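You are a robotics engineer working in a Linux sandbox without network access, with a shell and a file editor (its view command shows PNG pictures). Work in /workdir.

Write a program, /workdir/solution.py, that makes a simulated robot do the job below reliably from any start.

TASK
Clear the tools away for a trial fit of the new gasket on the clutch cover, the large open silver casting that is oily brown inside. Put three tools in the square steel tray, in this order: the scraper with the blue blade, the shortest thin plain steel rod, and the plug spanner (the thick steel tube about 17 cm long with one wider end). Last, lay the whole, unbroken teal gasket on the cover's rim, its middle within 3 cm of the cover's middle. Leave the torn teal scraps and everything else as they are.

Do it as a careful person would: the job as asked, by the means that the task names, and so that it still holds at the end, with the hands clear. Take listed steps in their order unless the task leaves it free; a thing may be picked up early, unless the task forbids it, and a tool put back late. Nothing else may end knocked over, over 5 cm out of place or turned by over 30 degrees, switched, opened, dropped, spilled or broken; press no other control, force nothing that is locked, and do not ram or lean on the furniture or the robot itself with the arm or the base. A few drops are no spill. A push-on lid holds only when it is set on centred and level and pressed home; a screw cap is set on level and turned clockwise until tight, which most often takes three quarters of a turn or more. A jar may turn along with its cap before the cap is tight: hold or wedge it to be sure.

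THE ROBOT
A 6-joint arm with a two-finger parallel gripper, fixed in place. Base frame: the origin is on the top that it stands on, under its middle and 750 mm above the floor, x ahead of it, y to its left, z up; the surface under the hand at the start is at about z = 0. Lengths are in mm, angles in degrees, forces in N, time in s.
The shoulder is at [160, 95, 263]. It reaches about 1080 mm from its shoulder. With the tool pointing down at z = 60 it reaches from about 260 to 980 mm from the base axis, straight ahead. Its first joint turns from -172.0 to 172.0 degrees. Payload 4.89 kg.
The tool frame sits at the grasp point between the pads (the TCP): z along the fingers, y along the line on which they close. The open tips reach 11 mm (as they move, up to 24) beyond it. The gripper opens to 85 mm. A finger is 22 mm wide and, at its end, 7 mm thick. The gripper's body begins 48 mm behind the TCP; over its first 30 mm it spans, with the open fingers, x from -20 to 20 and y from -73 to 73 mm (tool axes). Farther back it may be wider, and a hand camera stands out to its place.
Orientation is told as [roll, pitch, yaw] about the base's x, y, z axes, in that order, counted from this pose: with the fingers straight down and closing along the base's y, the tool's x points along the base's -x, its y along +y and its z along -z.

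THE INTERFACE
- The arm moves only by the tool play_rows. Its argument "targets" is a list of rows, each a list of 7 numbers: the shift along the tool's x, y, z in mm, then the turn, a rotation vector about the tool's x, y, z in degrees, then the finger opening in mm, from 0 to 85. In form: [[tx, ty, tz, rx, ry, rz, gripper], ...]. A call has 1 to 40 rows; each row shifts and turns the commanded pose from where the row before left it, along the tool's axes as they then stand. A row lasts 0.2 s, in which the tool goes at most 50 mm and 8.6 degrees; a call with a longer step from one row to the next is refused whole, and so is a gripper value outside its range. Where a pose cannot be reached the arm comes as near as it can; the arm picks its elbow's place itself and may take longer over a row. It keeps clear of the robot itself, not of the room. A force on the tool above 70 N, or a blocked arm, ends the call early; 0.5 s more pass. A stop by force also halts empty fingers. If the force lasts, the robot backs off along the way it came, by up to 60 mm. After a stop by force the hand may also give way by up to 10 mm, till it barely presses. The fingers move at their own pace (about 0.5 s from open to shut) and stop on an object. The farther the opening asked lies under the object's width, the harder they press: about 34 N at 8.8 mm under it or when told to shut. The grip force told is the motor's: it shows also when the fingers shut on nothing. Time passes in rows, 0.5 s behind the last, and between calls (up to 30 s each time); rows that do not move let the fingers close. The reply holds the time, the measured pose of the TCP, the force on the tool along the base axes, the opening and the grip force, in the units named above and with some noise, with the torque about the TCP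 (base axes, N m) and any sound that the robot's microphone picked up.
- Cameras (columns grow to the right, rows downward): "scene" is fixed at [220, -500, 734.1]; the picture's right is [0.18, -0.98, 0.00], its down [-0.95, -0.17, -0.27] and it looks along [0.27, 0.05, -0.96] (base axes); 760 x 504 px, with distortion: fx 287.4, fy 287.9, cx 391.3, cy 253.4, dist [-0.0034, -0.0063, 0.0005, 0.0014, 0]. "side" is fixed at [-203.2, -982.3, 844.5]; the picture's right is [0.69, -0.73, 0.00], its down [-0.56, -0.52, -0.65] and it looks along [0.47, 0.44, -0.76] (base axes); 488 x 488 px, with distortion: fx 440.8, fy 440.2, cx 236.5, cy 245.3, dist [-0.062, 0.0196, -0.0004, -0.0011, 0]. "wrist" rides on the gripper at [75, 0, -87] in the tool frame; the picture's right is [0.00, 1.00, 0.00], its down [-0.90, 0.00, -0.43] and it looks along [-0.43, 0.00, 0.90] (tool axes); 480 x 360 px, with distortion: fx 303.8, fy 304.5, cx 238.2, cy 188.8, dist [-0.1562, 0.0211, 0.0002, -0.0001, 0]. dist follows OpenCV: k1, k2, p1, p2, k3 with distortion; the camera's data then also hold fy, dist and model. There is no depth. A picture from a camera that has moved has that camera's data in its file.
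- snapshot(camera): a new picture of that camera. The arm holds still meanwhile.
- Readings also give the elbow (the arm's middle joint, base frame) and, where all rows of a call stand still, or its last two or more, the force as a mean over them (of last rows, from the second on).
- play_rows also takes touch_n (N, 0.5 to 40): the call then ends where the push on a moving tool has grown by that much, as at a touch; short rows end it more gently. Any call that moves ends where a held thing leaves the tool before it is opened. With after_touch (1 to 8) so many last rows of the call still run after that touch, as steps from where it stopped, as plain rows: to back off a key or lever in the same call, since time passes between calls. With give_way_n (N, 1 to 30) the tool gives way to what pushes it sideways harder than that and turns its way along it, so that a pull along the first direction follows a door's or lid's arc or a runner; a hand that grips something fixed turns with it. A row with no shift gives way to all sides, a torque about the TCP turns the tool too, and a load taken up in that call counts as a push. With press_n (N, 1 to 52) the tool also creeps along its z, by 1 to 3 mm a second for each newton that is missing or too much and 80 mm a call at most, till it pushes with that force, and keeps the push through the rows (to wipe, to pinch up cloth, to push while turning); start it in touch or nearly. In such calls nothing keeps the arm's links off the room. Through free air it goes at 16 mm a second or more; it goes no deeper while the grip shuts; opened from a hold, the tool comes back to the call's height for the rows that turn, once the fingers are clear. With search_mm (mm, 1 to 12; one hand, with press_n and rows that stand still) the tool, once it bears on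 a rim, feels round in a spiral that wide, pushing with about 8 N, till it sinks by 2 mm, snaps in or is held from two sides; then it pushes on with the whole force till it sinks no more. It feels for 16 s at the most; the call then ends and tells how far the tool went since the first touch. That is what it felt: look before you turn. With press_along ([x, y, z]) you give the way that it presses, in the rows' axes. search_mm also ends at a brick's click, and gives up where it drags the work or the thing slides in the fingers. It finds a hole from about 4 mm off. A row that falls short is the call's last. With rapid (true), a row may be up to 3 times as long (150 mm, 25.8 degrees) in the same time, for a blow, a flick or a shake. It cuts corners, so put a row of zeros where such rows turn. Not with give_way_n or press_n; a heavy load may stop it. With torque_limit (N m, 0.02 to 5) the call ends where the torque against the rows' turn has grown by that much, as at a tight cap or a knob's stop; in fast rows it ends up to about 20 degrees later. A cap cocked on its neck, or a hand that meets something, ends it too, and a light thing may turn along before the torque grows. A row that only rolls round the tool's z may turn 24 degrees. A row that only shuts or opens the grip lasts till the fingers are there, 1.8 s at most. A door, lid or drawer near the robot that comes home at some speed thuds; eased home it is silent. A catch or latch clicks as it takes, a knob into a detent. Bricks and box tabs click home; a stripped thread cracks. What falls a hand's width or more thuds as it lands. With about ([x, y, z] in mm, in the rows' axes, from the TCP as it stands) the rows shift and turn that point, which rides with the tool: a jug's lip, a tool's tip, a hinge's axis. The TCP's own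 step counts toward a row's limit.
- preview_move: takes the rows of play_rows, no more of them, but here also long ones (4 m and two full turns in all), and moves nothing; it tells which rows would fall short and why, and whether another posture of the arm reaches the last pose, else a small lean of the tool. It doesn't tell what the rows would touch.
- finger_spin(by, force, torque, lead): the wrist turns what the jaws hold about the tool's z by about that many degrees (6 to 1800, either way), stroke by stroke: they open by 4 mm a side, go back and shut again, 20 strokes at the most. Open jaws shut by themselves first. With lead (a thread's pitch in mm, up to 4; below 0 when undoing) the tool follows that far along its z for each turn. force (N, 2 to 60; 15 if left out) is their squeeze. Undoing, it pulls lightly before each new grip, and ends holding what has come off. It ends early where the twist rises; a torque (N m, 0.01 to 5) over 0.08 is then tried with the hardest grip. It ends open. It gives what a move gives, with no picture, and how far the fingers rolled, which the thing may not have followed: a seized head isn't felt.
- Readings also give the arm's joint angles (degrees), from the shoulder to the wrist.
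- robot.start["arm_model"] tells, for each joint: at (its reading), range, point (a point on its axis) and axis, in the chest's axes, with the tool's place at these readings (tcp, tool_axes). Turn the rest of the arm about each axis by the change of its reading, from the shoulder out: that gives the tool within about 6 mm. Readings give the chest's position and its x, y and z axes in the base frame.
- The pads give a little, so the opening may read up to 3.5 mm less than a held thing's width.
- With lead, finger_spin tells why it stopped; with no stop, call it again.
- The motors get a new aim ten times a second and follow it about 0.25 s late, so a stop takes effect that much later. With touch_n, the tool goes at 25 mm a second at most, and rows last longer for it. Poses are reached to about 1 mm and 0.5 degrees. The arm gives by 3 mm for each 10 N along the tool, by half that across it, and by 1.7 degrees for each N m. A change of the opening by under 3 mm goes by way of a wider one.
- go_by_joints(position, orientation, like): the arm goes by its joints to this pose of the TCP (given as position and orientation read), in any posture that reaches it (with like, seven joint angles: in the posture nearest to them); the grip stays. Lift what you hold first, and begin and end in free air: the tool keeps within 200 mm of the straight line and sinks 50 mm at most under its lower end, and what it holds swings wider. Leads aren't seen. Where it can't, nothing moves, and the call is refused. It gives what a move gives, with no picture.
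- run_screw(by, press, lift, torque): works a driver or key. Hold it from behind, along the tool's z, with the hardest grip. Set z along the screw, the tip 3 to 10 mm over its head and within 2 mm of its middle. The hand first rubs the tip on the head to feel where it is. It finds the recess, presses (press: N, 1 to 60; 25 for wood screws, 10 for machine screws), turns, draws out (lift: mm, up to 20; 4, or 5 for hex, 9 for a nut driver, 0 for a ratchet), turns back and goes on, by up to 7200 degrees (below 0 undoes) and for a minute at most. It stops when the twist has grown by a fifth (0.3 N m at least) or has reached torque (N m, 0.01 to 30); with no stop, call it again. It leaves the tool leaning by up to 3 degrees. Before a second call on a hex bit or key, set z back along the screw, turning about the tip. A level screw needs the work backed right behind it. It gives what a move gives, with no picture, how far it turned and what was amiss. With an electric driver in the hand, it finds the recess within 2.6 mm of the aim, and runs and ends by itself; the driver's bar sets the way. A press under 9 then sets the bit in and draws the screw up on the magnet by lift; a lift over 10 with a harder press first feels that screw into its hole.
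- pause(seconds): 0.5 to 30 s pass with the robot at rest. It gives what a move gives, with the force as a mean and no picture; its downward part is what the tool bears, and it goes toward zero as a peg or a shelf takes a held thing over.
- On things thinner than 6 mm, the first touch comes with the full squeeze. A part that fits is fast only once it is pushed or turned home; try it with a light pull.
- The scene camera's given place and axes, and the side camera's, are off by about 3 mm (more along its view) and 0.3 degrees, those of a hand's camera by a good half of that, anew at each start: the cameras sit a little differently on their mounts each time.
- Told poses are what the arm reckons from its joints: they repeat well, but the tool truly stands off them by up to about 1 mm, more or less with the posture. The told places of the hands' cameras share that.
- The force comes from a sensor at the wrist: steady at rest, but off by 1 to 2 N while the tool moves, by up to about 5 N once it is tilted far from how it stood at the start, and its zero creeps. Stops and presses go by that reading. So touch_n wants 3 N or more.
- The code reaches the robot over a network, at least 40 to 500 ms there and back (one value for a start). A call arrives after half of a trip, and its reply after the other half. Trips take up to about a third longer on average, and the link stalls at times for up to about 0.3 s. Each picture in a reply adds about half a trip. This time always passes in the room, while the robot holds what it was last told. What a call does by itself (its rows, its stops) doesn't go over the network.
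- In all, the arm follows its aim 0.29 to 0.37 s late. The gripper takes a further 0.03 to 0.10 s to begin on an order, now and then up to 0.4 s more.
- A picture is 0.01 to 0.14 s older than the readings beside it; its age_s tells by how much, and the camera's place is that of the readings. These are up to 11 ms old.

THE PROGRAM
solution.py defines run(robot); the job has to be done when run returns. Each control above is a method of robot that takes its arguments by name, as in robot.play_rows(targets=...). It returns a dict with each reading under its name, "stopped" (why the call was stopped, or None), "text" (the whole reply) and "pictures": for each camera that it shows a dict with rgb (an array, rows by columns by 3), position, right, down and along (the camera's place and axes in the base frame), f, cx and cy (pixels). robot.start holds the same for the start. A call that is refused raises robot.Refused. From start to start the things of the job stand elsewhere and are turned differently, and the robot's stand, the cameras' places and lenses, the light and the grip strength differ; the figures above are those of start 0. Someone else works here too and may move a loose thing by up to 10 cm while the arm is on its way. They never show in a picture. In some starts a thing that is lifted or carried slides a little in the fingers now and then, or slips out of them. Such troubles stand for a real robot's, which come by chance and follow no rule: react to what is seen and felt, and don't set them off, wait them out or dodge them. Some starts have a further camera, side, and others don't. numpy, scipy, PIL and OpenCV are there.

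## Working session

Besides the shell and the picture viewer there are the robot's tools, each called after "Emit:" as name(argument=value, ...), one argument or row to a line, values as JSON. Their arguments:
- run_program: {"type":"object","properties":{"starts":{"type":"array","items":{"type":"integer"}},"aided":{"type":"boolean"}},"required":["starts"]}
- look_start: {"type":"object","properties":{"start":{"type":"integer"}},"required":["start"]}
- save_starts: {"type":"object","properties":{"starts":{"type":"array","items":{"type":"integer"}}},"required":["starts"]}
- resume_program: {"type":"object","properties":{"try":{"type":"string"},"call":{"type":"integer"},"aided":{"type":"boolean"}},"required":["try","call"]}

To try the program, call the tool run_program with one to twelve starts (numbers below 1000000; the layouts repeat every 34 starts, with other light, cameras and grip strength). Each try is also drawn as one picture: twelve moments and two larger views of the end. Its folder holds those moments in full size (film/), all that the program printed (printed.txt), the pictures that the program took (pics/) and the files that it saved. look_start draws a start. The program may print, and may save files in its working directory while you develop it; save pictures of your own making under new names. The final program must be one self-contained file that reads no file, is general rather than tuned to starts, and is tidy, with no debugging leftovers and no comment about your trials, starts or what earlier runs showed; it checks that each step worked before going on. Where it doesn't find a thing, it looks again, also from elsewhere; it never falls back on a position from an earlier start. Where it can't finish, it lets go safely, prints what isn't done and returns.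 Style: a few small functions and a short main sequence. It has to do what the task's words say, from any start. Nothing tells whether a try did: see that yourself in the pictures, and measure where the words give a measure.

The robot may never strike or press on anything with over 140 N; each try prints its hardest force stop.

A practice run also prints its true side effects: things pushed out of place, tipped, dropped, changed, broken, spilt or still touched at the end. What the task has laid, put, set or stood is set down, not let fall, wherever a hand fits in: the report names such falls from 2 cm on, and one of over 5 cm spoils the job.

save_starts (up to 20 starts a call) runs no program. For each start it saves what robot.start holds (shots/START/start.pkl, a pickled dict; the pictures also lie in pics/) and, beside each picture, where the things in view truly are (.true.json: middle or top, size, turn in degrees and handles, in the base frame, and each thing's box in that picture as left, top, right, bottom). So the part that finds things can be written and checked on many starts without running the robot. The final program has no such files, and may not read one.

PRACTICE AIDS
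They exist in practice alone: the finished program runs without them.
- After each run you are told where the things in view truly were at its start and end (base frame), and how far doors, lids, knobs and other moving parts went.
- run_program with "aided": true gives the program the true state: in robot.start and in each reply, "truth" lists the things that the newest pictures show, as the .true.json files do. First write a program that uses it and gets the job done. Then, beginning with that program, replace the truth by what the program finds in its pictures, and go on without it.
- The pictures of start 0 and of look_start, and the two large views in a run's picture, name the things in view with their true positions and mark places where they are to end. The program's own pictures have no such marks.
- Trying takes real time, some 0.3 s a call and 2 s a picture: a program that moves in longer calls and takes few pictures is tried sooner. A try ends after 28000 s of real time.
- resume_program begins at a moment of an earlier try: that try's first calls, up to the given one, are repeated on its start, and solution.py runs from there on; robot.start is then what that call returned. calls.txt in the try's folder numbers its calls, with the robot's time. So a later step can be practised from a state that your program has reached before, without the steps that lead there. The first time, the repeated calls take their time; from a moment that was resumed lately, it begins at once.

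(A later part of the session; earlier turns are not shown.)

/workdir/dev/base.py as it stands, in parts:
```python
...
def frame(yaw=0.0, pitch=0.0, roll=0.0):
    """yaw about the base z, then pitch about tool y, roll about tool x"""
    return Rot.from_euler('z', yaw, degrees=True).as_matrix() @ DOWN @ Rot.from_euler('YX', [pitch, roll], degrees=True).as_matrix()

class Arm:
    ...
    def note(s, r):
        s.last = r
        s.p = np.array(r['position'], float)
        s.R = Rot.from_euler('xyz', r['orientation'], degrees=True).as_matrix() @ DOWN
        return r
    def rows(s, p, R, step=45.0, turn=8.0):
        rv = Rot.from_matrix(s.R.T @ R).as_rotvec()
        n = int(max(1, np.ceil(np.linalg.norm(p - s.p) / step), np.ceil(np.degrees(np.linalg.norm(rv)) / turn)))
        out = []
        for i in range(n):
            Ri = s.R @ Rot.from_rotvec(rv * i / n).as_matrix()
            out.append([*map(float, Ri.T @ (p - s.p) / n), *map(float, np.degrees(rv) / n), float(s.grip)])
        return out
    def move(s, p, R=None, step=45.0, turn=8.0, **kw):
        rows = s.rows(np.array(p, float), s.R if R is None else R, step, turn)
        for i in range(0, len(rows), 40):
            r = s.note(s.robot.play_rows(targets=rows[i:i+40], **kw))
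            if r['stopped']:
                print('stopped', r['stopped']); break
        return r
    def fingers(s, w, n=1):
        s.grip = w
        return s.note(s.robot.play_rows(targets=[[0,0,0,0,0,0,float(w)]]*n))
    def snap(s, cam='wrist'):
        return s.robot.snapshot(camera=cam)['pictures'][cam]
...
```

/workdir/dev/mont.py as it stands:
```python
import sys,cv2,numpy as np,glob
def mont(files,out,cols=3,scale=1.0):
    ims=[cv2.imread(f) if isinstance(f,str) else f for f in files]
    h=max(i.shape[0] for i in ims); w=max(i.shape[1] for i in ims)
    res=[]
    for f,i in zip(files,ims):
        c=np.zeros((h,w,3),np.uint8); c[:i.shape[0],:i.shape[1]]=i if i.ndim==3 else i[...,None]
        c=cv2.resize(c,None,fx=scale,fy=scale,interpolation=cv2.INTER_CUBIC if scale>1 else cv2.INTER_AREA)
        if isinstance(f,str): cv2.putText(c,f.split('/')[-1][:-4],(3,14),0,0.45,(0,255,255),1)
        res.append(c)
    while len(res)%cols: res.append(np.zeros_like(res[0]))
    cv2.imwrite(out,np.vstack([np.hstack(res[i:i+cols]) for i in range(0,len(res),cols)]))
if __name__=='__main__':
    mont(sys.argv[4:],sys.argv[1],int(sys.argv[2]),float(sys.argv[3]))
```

View /workdir/view/a.png

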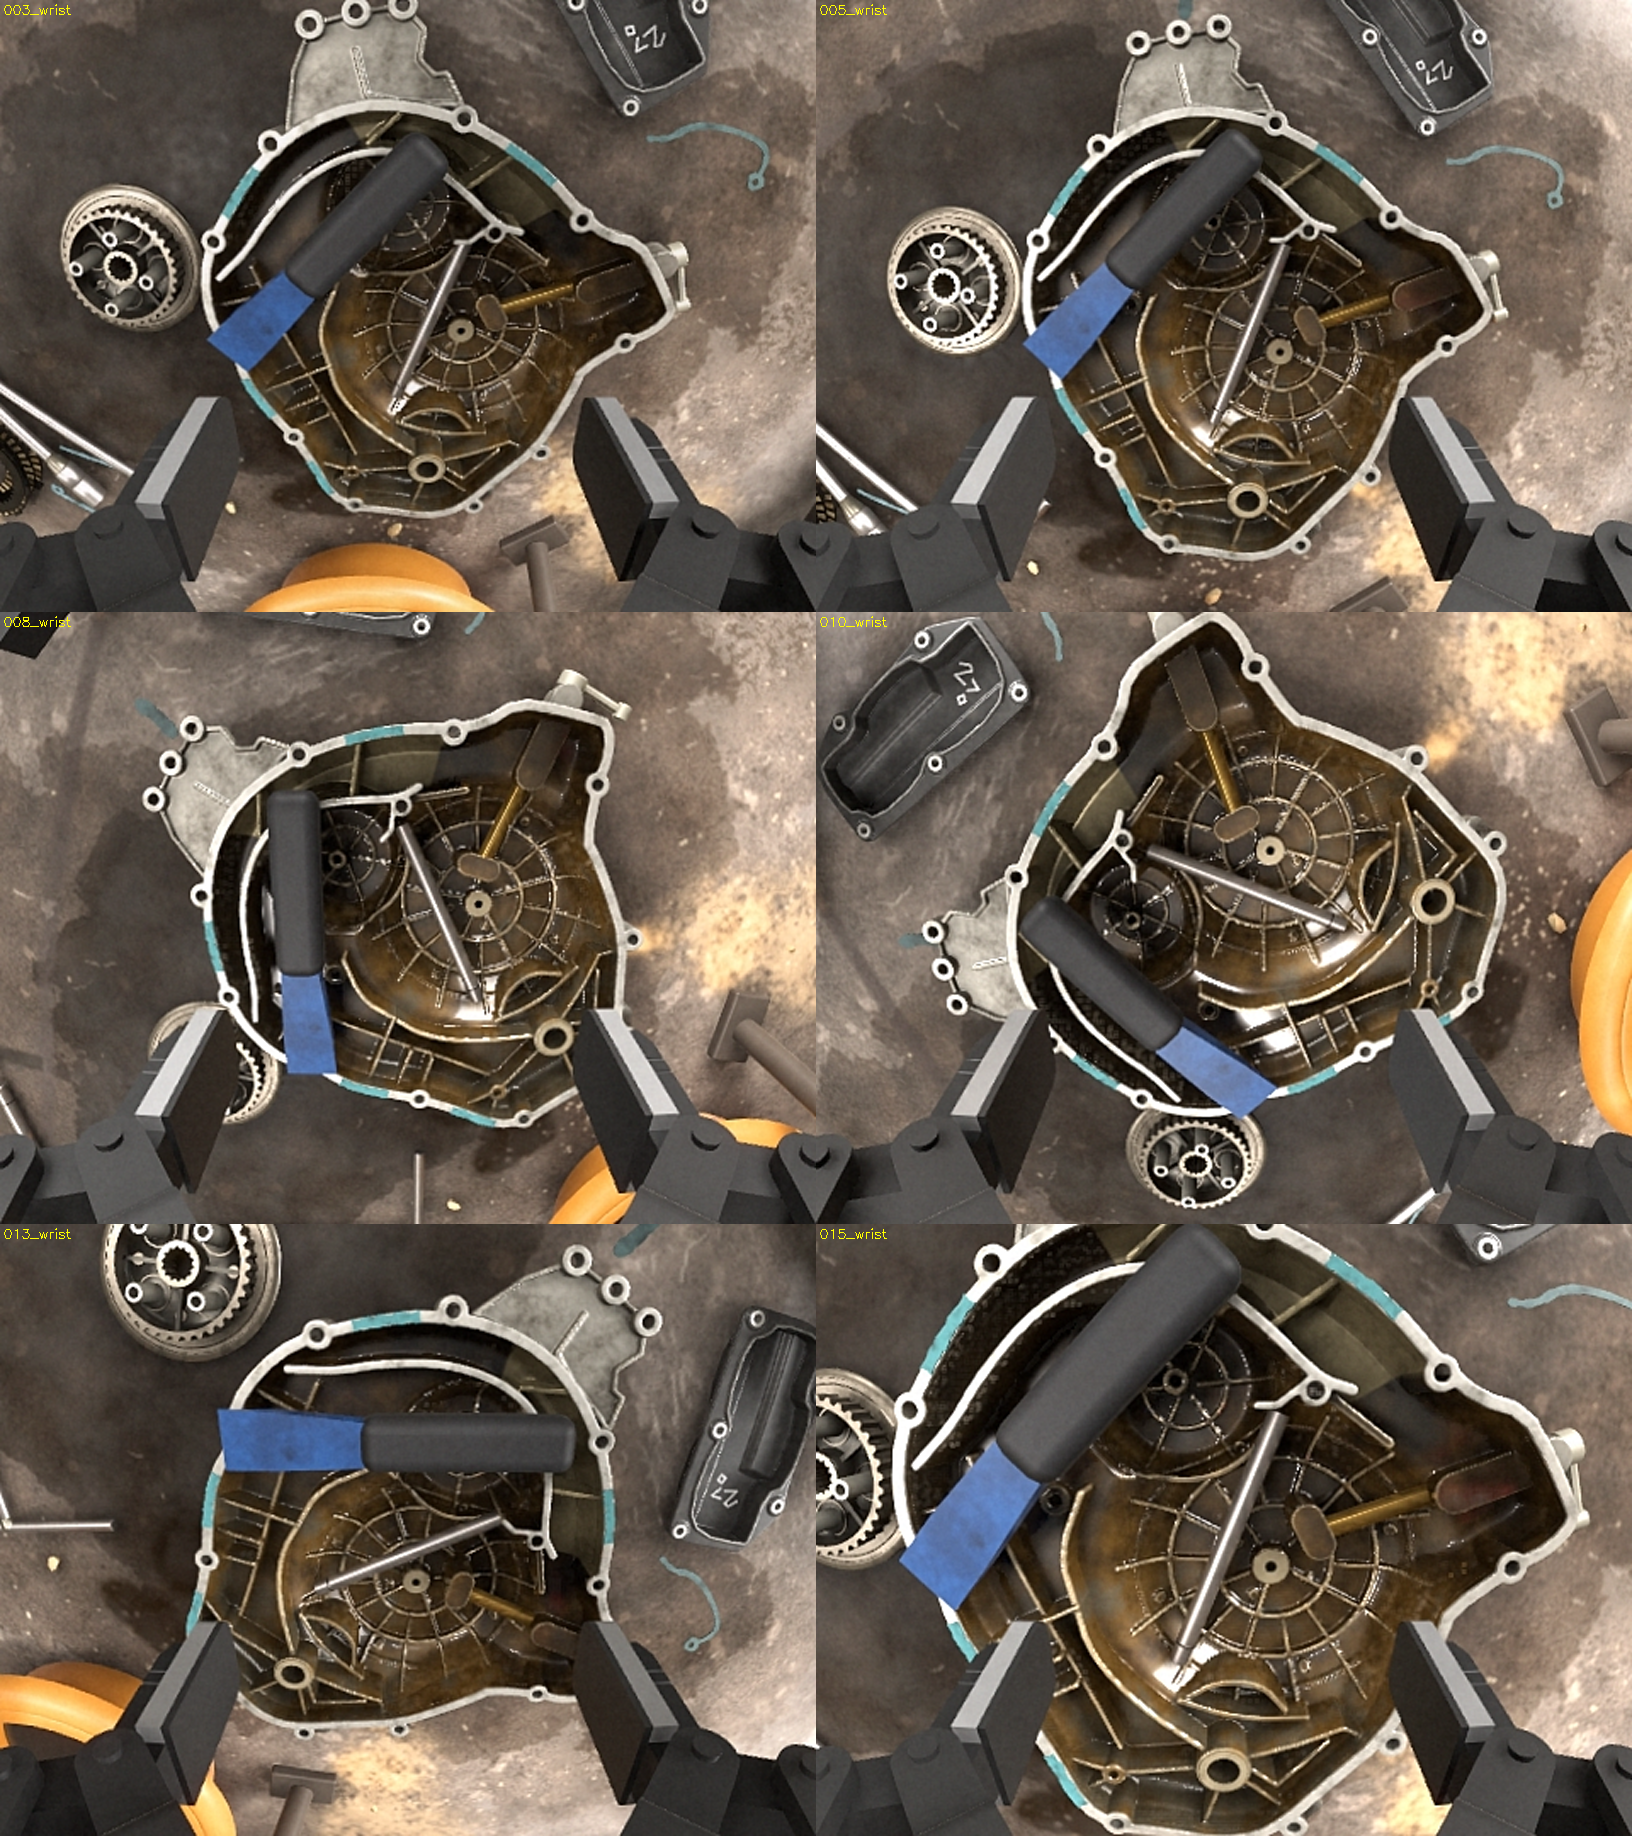

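View /workdir/view/b.png

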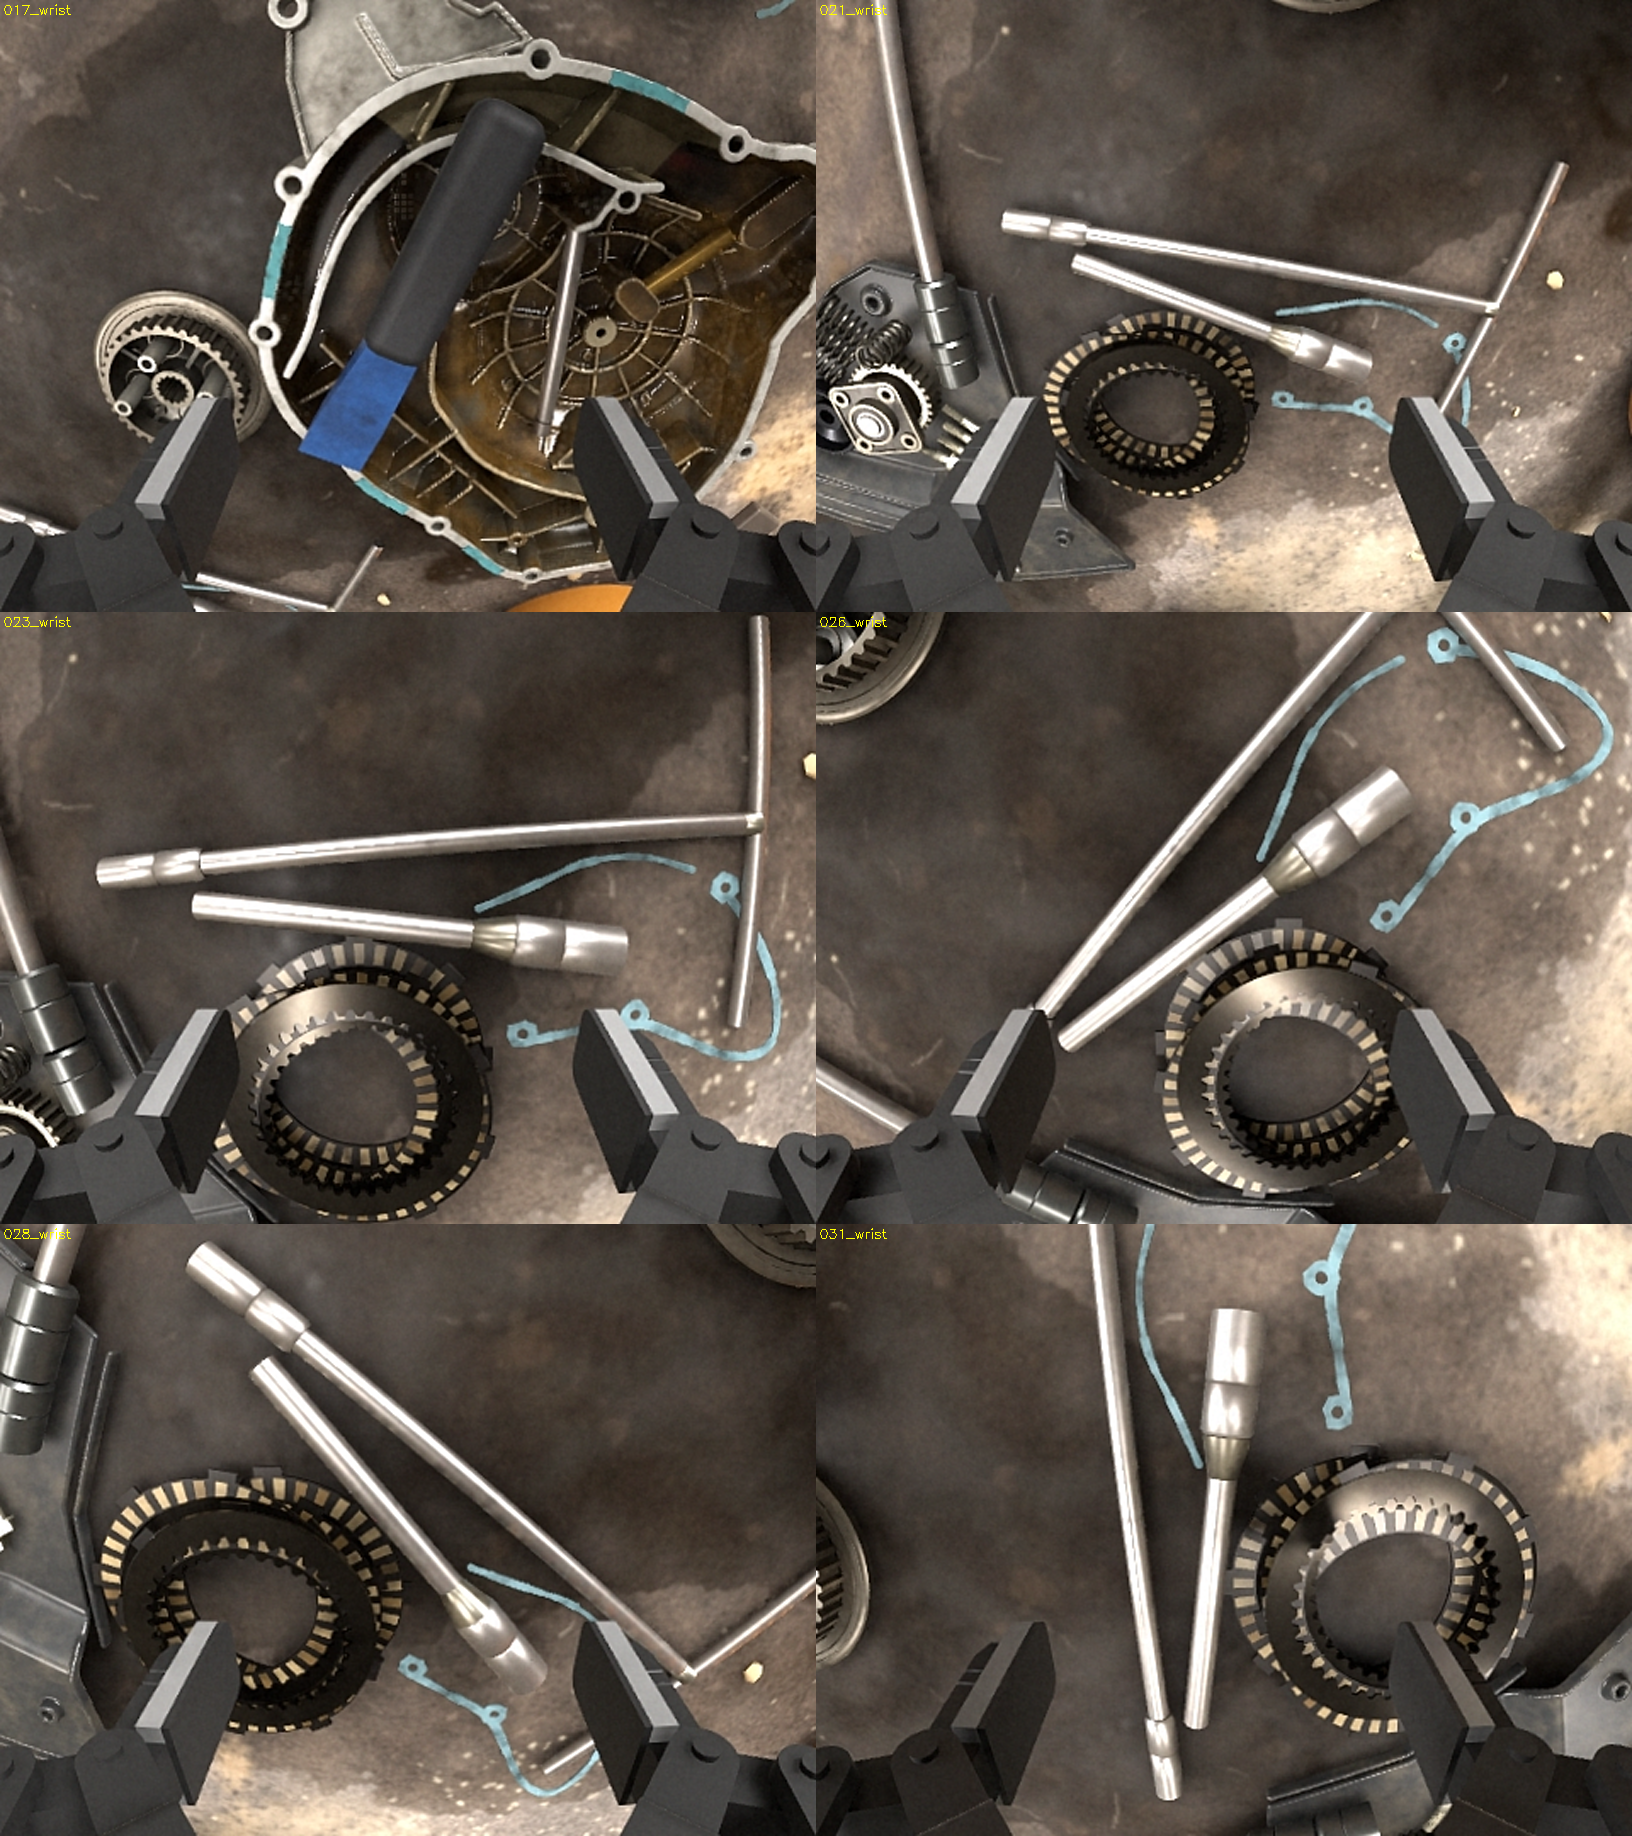

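View /workdir/view/c.png

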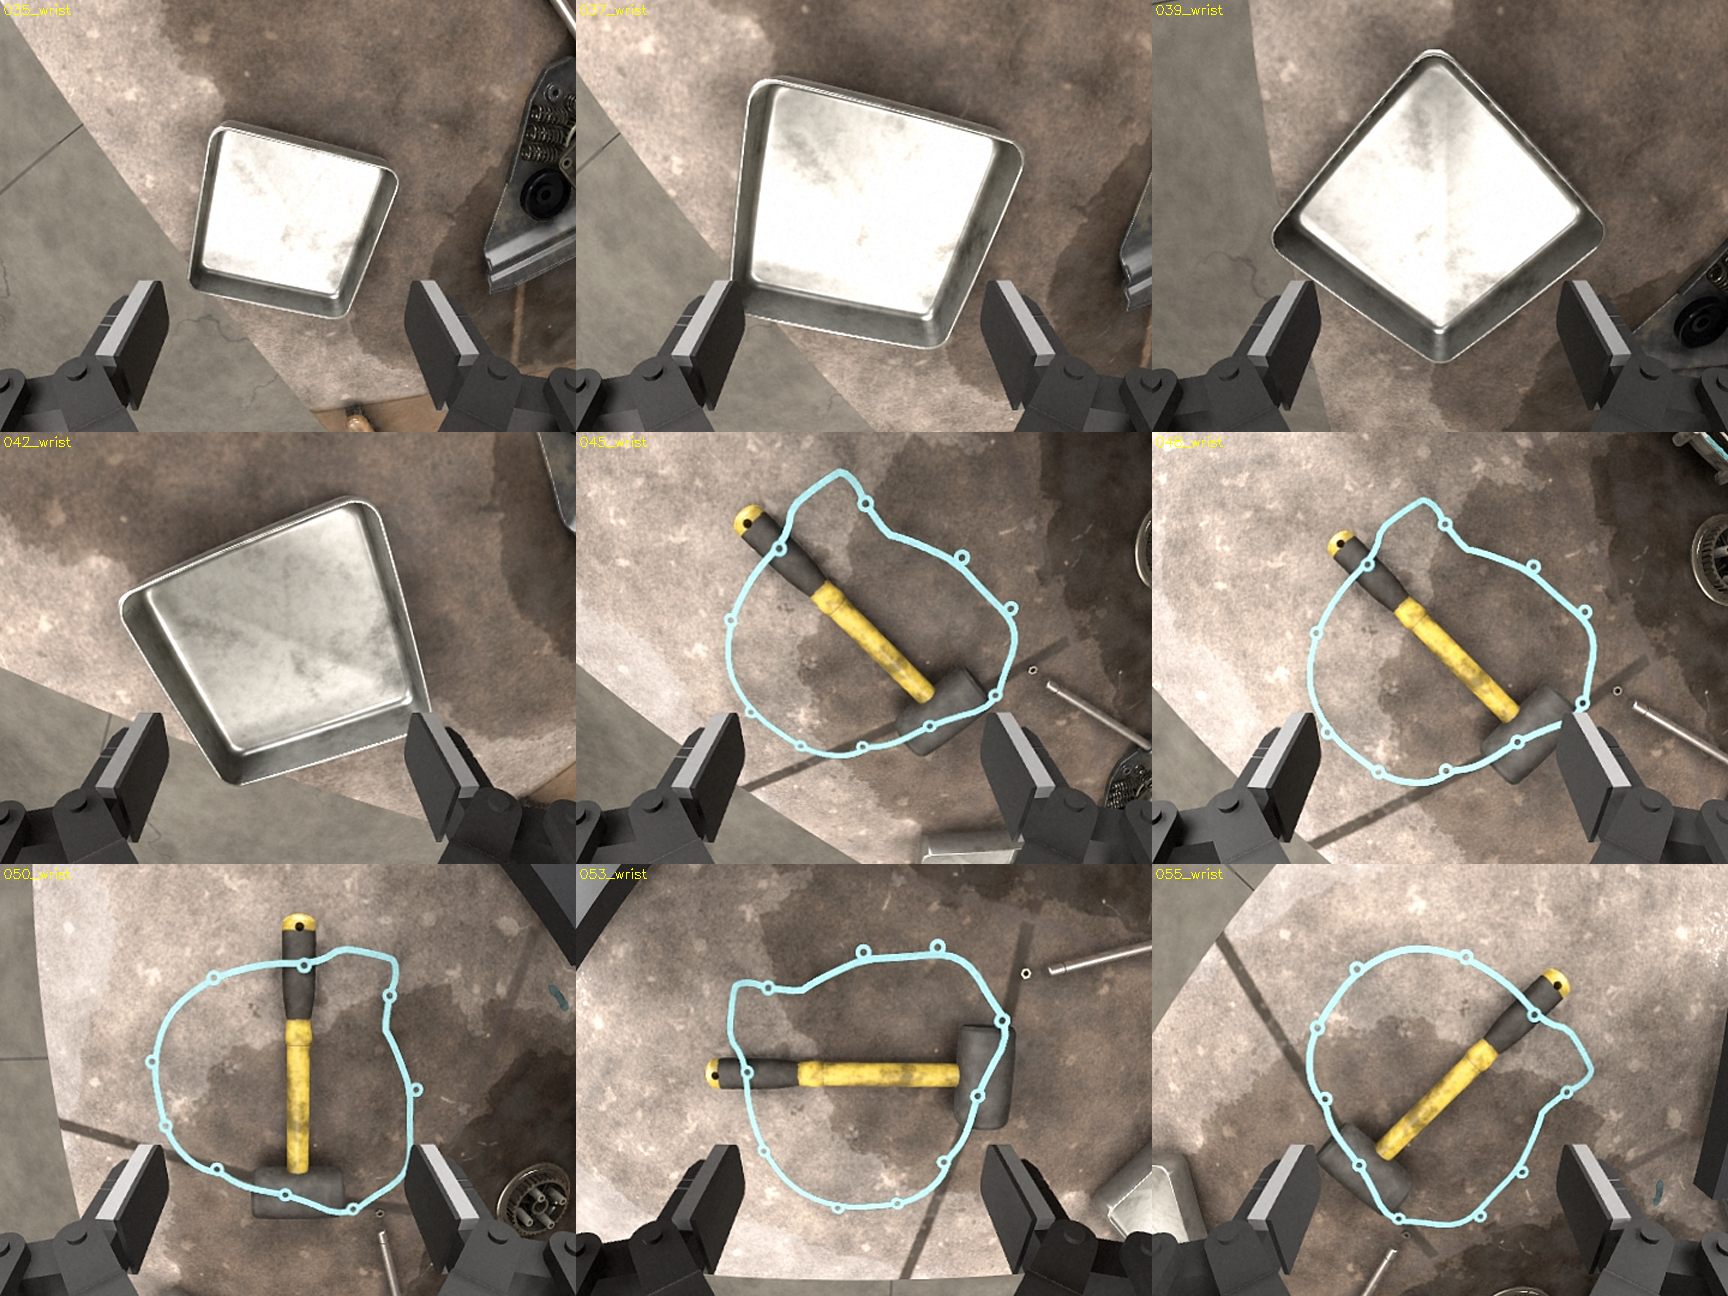

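View /workdir/runs/004_start0/film.png

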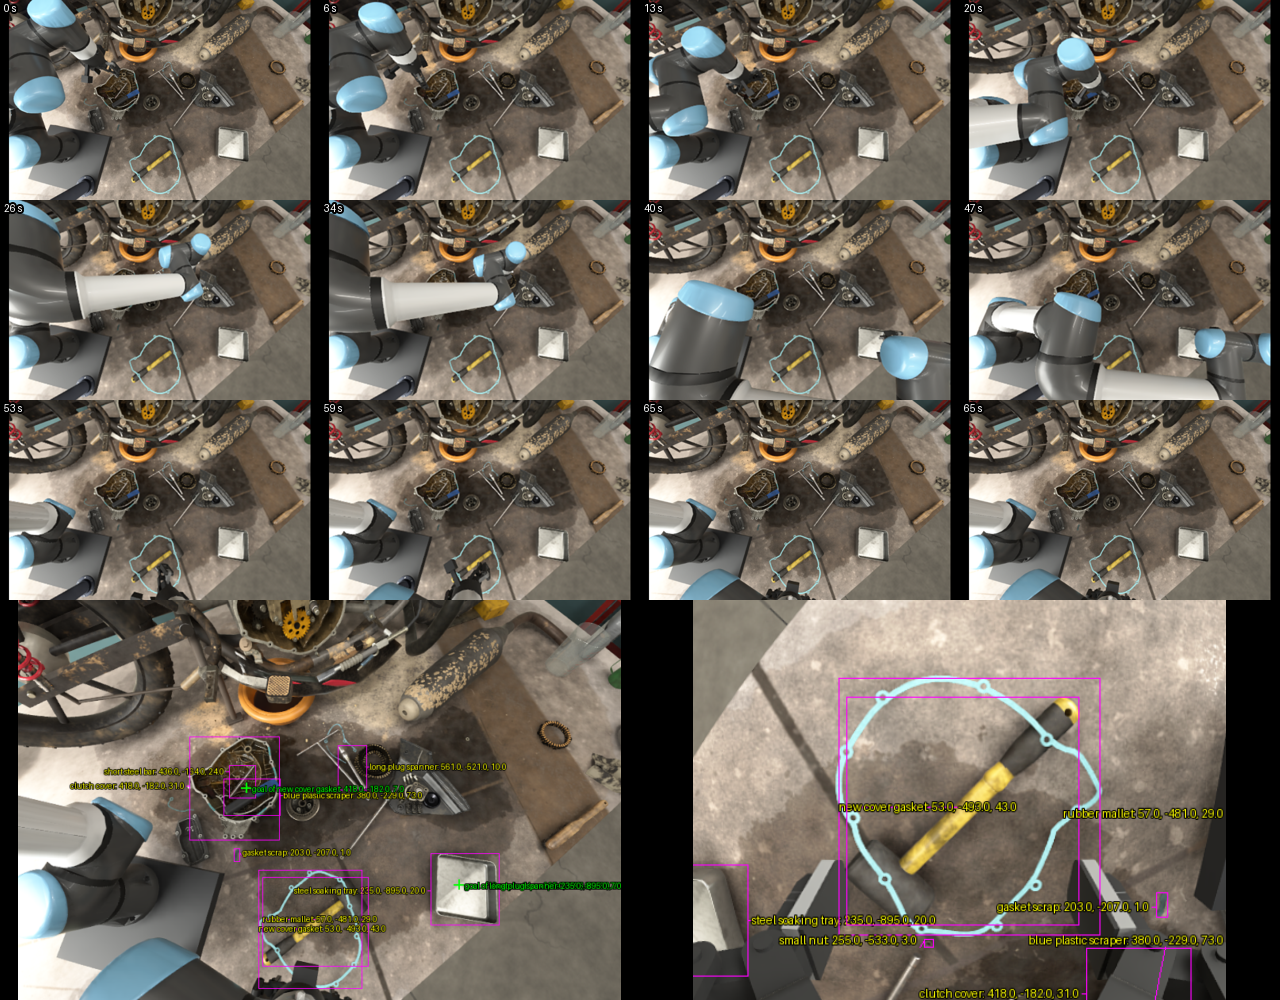

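```bash
cd /workdir; cat > dev/vis.py <<'EOF'
import numpy as np, cv2, json, glob
def load(f):
    d=json.load(open(f[:-4]+'.json'))
    p={k:(np.array(v,float) if isinstance(v,list) else v) for k,v in d.items()}
    p['rgb']=cv2.imread(f)[...,::-1].copy(); p['file']=f
    return p
def project(p,X):
    d=np.asarray(X,float)-p['position']
    z=np.maximum(d@p['along'],1e-3); x=d@p['right']/z; y=d@p['down']/z
    k1,k2,p1,p2,k3=p['dist']; r2=np.minimum(x*x+y*y,4)
    s=1+r2*(k1+r2*(k2+r2*k3))
    return np.stack([p['f']*(x*s+2*p1*x*y+p2*(r2+2*x*x))+p['cx'], p['fy']*(y*s+p1*(r2+2*y*y)+2*p2*x*y)+p['cy']],-1)
def rays(p,uv):
    K=np.array([[p['f'],0,p['cx']],[0,p['fy'],p['cy']],[0,0,1]])
    n=cv2.undistortPointsIter(np.asarray(uv,float).reshape(-1,1,2),K,p['dist'],None,None,(3,30,1e-9)).reshape(-1,2)
    return n[:,:1]*p['right']+n[:,1:]*p['down']+p['along']
def onplane(p,uv,z):
    r=rays(p,uv); return p['position']+r*((z-p['position'][2])/r[:,2])[:,None]
def tri(ps,uvs):
    A=np.zeros((3,3));b=np.zeros(3)
    for p,uv in zip(ps,uvs):
        r=rays(p,[uv])[0]; r/=np.linalg.norm(r); M=np.eye(3)-np.outer(r,r); A+=M; b+=M@p['position']
    X=np.linalg.solve(A,b); return X,[np.linalg.norm(project(p,X)-uv).round(1) for p,uv in zip(ps,uvs)]
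def ortho(p,c,half,res,yaw=0,img=None,slope=(0,0)):
    hx,hy=(half,half) if np.isscalar(half) else half
    u,v=np.meshgrid(np.arange(-hx,hx+1e-6,res),np.arange(hy,-hy-1e-6,-res))
    a=np.radians(yaw); x=u*np.cos(a)-v*np.sin(a); y=u*np.sin(a)+v*np.cos(a)
    X=np.stack([c[0]+x,c[1]+y,c[2]+slope[0]*u+slope[1]*v],-1)
    uv=project(p,X).astype(np.float32)
    return cv2.remap(p['rgb'] if img is None else img,uv[...,0],uv[...,1],cv2.INTER_CUBIC)
def grid(im,half,res,step=20):
    hx,hy=(half,half) if np.isscalar(half) else half
    im=np.ascontiguousarray(im[...,::-1]); o=im.copy()
    for k in range(-int(hx//step),int(hx//step)+1):
        x=int(round((k*step+hx)/res)); cv2.line(o,(x,0),(x,im.shape[0]),(0,255,0),1); cv2.putText(im,str(k*step),(x+1,10),0,0.35,(0,255,255),1)
    for k in range(-int(hy//step),int(hy//step)+1):
        y=int(round((hy-k*step)/res)); cv2.line(o,(0,y),(im.shape[1],y),(0,255,0),1); cv2.putText(im,str(k*step),(0,y-1),0,0.35,(0,255,255),1)
    return cv2.addWeighted(im,0.75,o,0.25,0)
EOF
cat > dev/e1.py <<'EOF'
import sys; sys.path.insert(0,'dev')
from vis import *; from mont import mont
P=[load(f) for f in sorted(glob.glob('runs/004_start0/pics/*wrist.png'))]
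c=[418,-182,62.5]
ims=[grid(ortho(P[i],c,160,0.4,-45),160,0.4) for i in (2,3)]
c=[418,-182,24]
ims+=[grid(ortho(P[i],c,160,0.4,-45),160,0.4) for i in (4,6)]
mont(ims,'view/a.png',2)
c=[561,-521,9]
ims=[grid(ortho(P[i],c,(120,60),0.3,54),(120,60),0.3,10) for i in (9,10,11,12)]
mont(ims,'view/b.png',2)
EOF
python3 dev/e1.py
```

```text
(no output)
```

View /workdir/view/a.png

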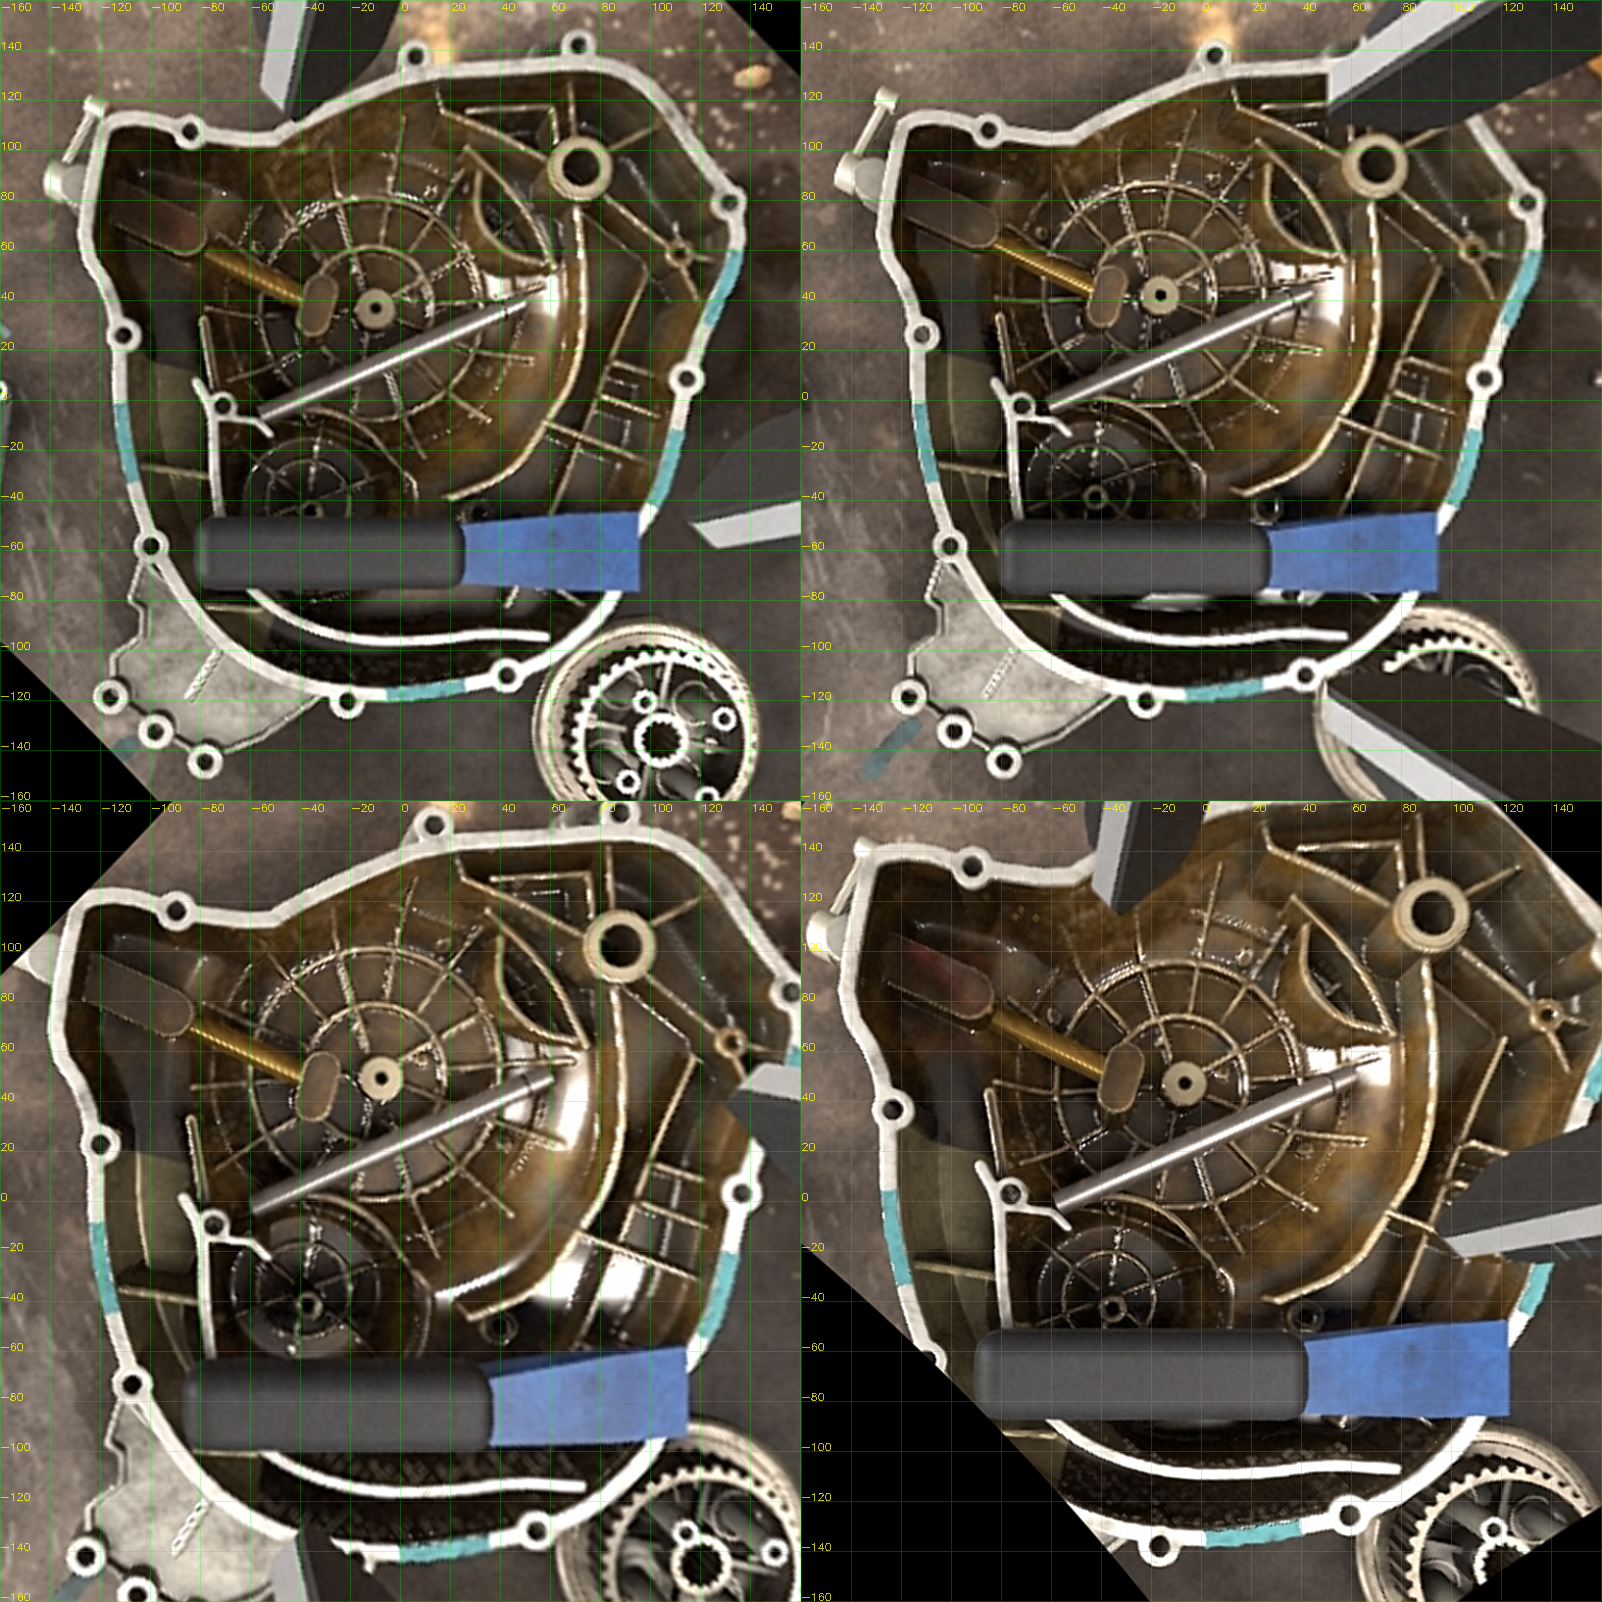

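View /workdir/view/b.png

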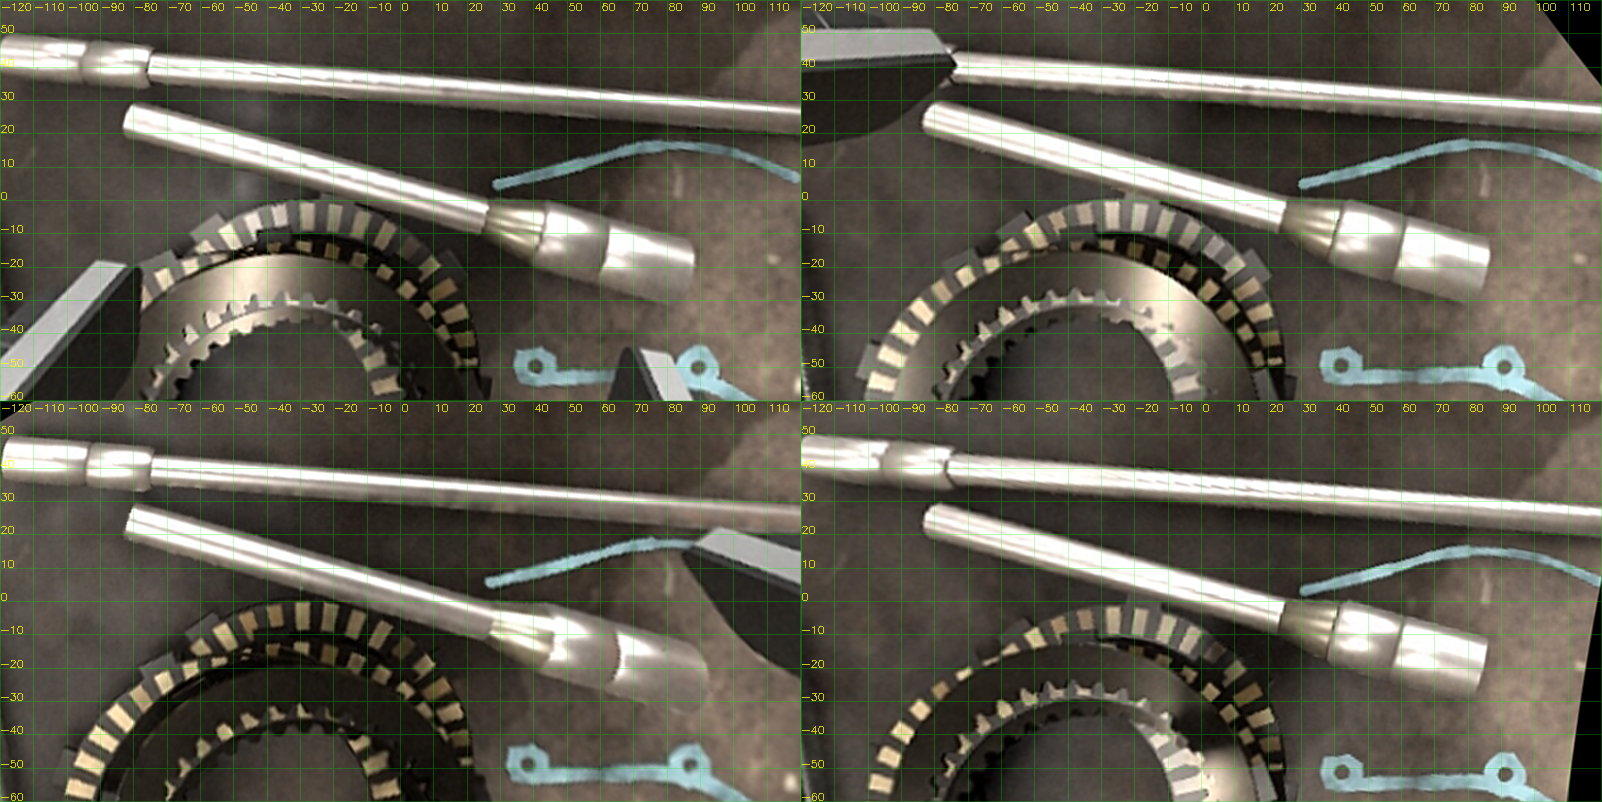

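```bash
cd /workdir; cat dev/base.py > solution.py; cat >> solution.py <<'EOF'

def run(robot):
    a = Arm(robot)
    a.move([380,-200,260], frame(0))
    # cover stereo
    for d in [(-25,0),(25,0),(0,25),(0,-25)]:
        a.move([445+d[0],-175+d[1],140], frame(-21,15)); a.snap()
    a.move([380,-260,220], frame(0))
    # bike stereo, looking ahead
    for p,yaw in [((380,-300,250),20),((430,-450,250),30),((340,-150,280),10)]:
        R=frame(yaw,-45)
        for k in (-20,20):
            a.move(np.array(p)+R[:,1]*k, R); a.snap()
    a.move([300,-400,250], frame(0))
    a.move([150,-650,300], frame(-45)); a.snap('side'); a.snap('scene')
    a.fingers(0,3); a.snap('side');a.snap()
    a.move([150,-650,300], frame(45)); a.snap('side'); a.snap('scene')
    a.fingers(25,3); a.snap('side');a.snap()
    a.move([150,-650,200], frame(-75))
    for r,pitch in [(900,0),(920,0),(940,0),(1000,-25),(1020,-25),(1040,-35)]:
        p=np.array([60+r*np.cos(np.radians(-76)), r*np.sin(np.radians(-76)), 25]); R=frame(-76,pitch)
        print(r,pitch,robot.preview_move(targets=a.rows(p,R))['text'])
EOF
```

```text
(no output)
```

Emit:
run_program(
  starts=[0],
)

```text
start 0: the program ran to its end; ended at 42 s after 42 calls; force stops 1, the hardest at 70 N; side effects: none; picture: runs/005_start0/film.png
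truly, at the start (base frame, mm): blue plastic scraper middle [380.0, -229.0, 73.0], turned -45.0 degrees; steel soaking tray middle [235.0, -895.0, 20.0], turned 1.0 degrees; short steel bar middle [436.0, -164.0, 24.0], turned -49.0 degrees; long plug spanner middle [561.0, -521.0, 10.0], turned -45.0 degrees; new cover gasket middle [53.0, -493.0, 43.0], turned -45.0 degrees; clutch cover middle [418.0, -182.0, 31.0], turned -45.0 degrees; folding footrest middle [569.0, -157.0, 303.0], turned to -0.0 degrees (shut 0.0, open 80.0); rear brake pedal middle [621.0, -282.0, 264.0], turned to -0.0 degrees (shut 0.0, open 11.0); clutch release lever middle [405.0, -50.0, 31.0], turned to -0.0 degrees (shut 0.0, open 35.0); clutch hub middle [401.0, -378.0, 16.0], turned -45.0 degrees; dried mud crumb middle [662.0, -190.0, 4.0], turned -45.0 degrees; gasket scrap middle [203.0, -207.0, 1.0], turned -45.0 degrees; black breather cover middle [221.0, -64.0, 10.0], turned -45.0 degrees; torn gasket strip middle [324.0, 29.0, 1.0], turned -45.0 degrees; T-handle socket wrench middle [539.0, -478.0, 7.0], turned -45.0 degrees; yellow oil pump gear middle [820.0, -300.0, 278.0], turned to 0.0 degrees (shut 0.0, open 360.0)
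truly, at the end (base frame, mm): blue plastic scraper middle [380.0, -229.0, 73.0], turned -45.0 degrees; steel soaking tray middle [235.0, -895.0, 20.0], turned 1.0 degrees; short steel bar middle [436.0, -164.0, 24.0], turned -49.0 degrees; long plug spanner middle [561.0, -521.0, 10.0], turned -45.0 degrees; new cover gasket middle [53.0, -493.0, 43.0], turned -45.0 degrees; clutch cover middle [418.0, -182.0, 31.0], turned -45.0 degrees; rubber mallet middle [57.0, -481.0, 29.0], turned -45.0 degrees; small nut middle [255.0, -533.0, 3.0], turned -35.0 degrees; socket extension bar middle [383.0, -603.0, 13.0], turned -45.0 degrees; used clutch spring middle [448.0, -718.0, 12.0], turned -78.0 degrees; used clutch spring middle [452.0, -737.0, 12.0], turned -78.0 degrees; used clutch spring middle [472.0, -698.0, 20.0], turned -45.0 degrees; used clutch spring middle [456.0, -756.0, 12.0], turned -78.0 degrees; steel socket middle [502.0, -669.0, 14.0], turned -118.0 degrees; primary drive gear middle [502.0, -729.0, 11.0], turned -45.0 degrees; clutch lifter plate middle [506.0, -744.0, 24.0], turned -67.0 degrees
truly, parts that move: folding footrest turns from 0 (shut) to 80 (open) degrees: -0 at the start, -0 to -0 on the way, -0 at the end; rear brake pedal turns from 0 (shut) to 11 (open) degrees: -0 at the start, -0 to -0 on the way, -0 at the end; clutch release lever turns from 0 (shut) to 35 (open) degrees: -0 at the start, -0 to -0 on the way, -0 at the end; yellow oil pump gear turns from 0 (shut) to 360 (open) degrees: 0 at the start, 0 to 0 on the way, 0 at the end
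stopped stopped in row 2: the force on the tool passed its limit at 70 N (the readings are from after the stop); the commanded pose is now the measured one
900 0 every row is in reach
920 0 every row is in reach
940 0 would fall short: row 8 (row 8: joint 3 at its end (1 is at the shoulder); short by 15.0 mm and 0.0 degrees; no clear posture reaches the last pose from here; it does with the tool turned by [-15.0, -26.0, 0.0] degrees about the base axes)
1000 -25 every row is in reach
1020 -25 every row is in reach
1040 -35 every row is in reach
```

```bash
cd /workdir; cat runs/005_start0/calls.txt | tr '\n' ';'; f=(runs/005_start0/pics/*wrist.png); python3 dev/mont.py view/a.png 3 1.1 ${f[@]:5:8}; f=(runs/005_start0/pics/*side.png); python3 dev/mont.py view/b.png 2 1.6 ${f[@]:1:4}
```

```text
1 1.2 s play_rows;2 2.8 s play_rows;3 3.1 s snapshot;4 4.5 s play_rows;5 4.8 s snapshot;6 6.0 s play_rows;7 6.3 s snapshot;8 7.7 s play_rows;9 7.9 s snapshot;10 9.7 s play_rows;11 12.0 s play_rows;12 12.3 s snapshot;13 13.5 s play_rows;14 13.7 s snapshot;15 15.7 s play_rows;16 16.0 s snapshot;17 17.2 s play_rows;18 17.4 s snapshot;19 19.8 s play_rows;20 20.0 s snapshot;21 21.2 s play_rows;22 21.4 s snapshot;23 23.8 s play_rows;24 26.0 s play_rows;25 26.3 s snapshot;26 26.7 s snapshot;27 28.7 s play_rows;28 28.9 s snapshot;29 29.3 s snapshot;30 32.7 s play_rows;31 33.0 s snapshot;32 33.3 s snapshot;33 35.3 s play_rows;34 35.6 s snapshot;35 36.0 s snapshot;36 40.0 s play_rows;37 40.2 s preview_move;38 40.5 s preview_move;39 40.7 s preview_move;40 41.0 s preview_move;41 41.3 s preview_move;42 41.6 s preview_move;
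```

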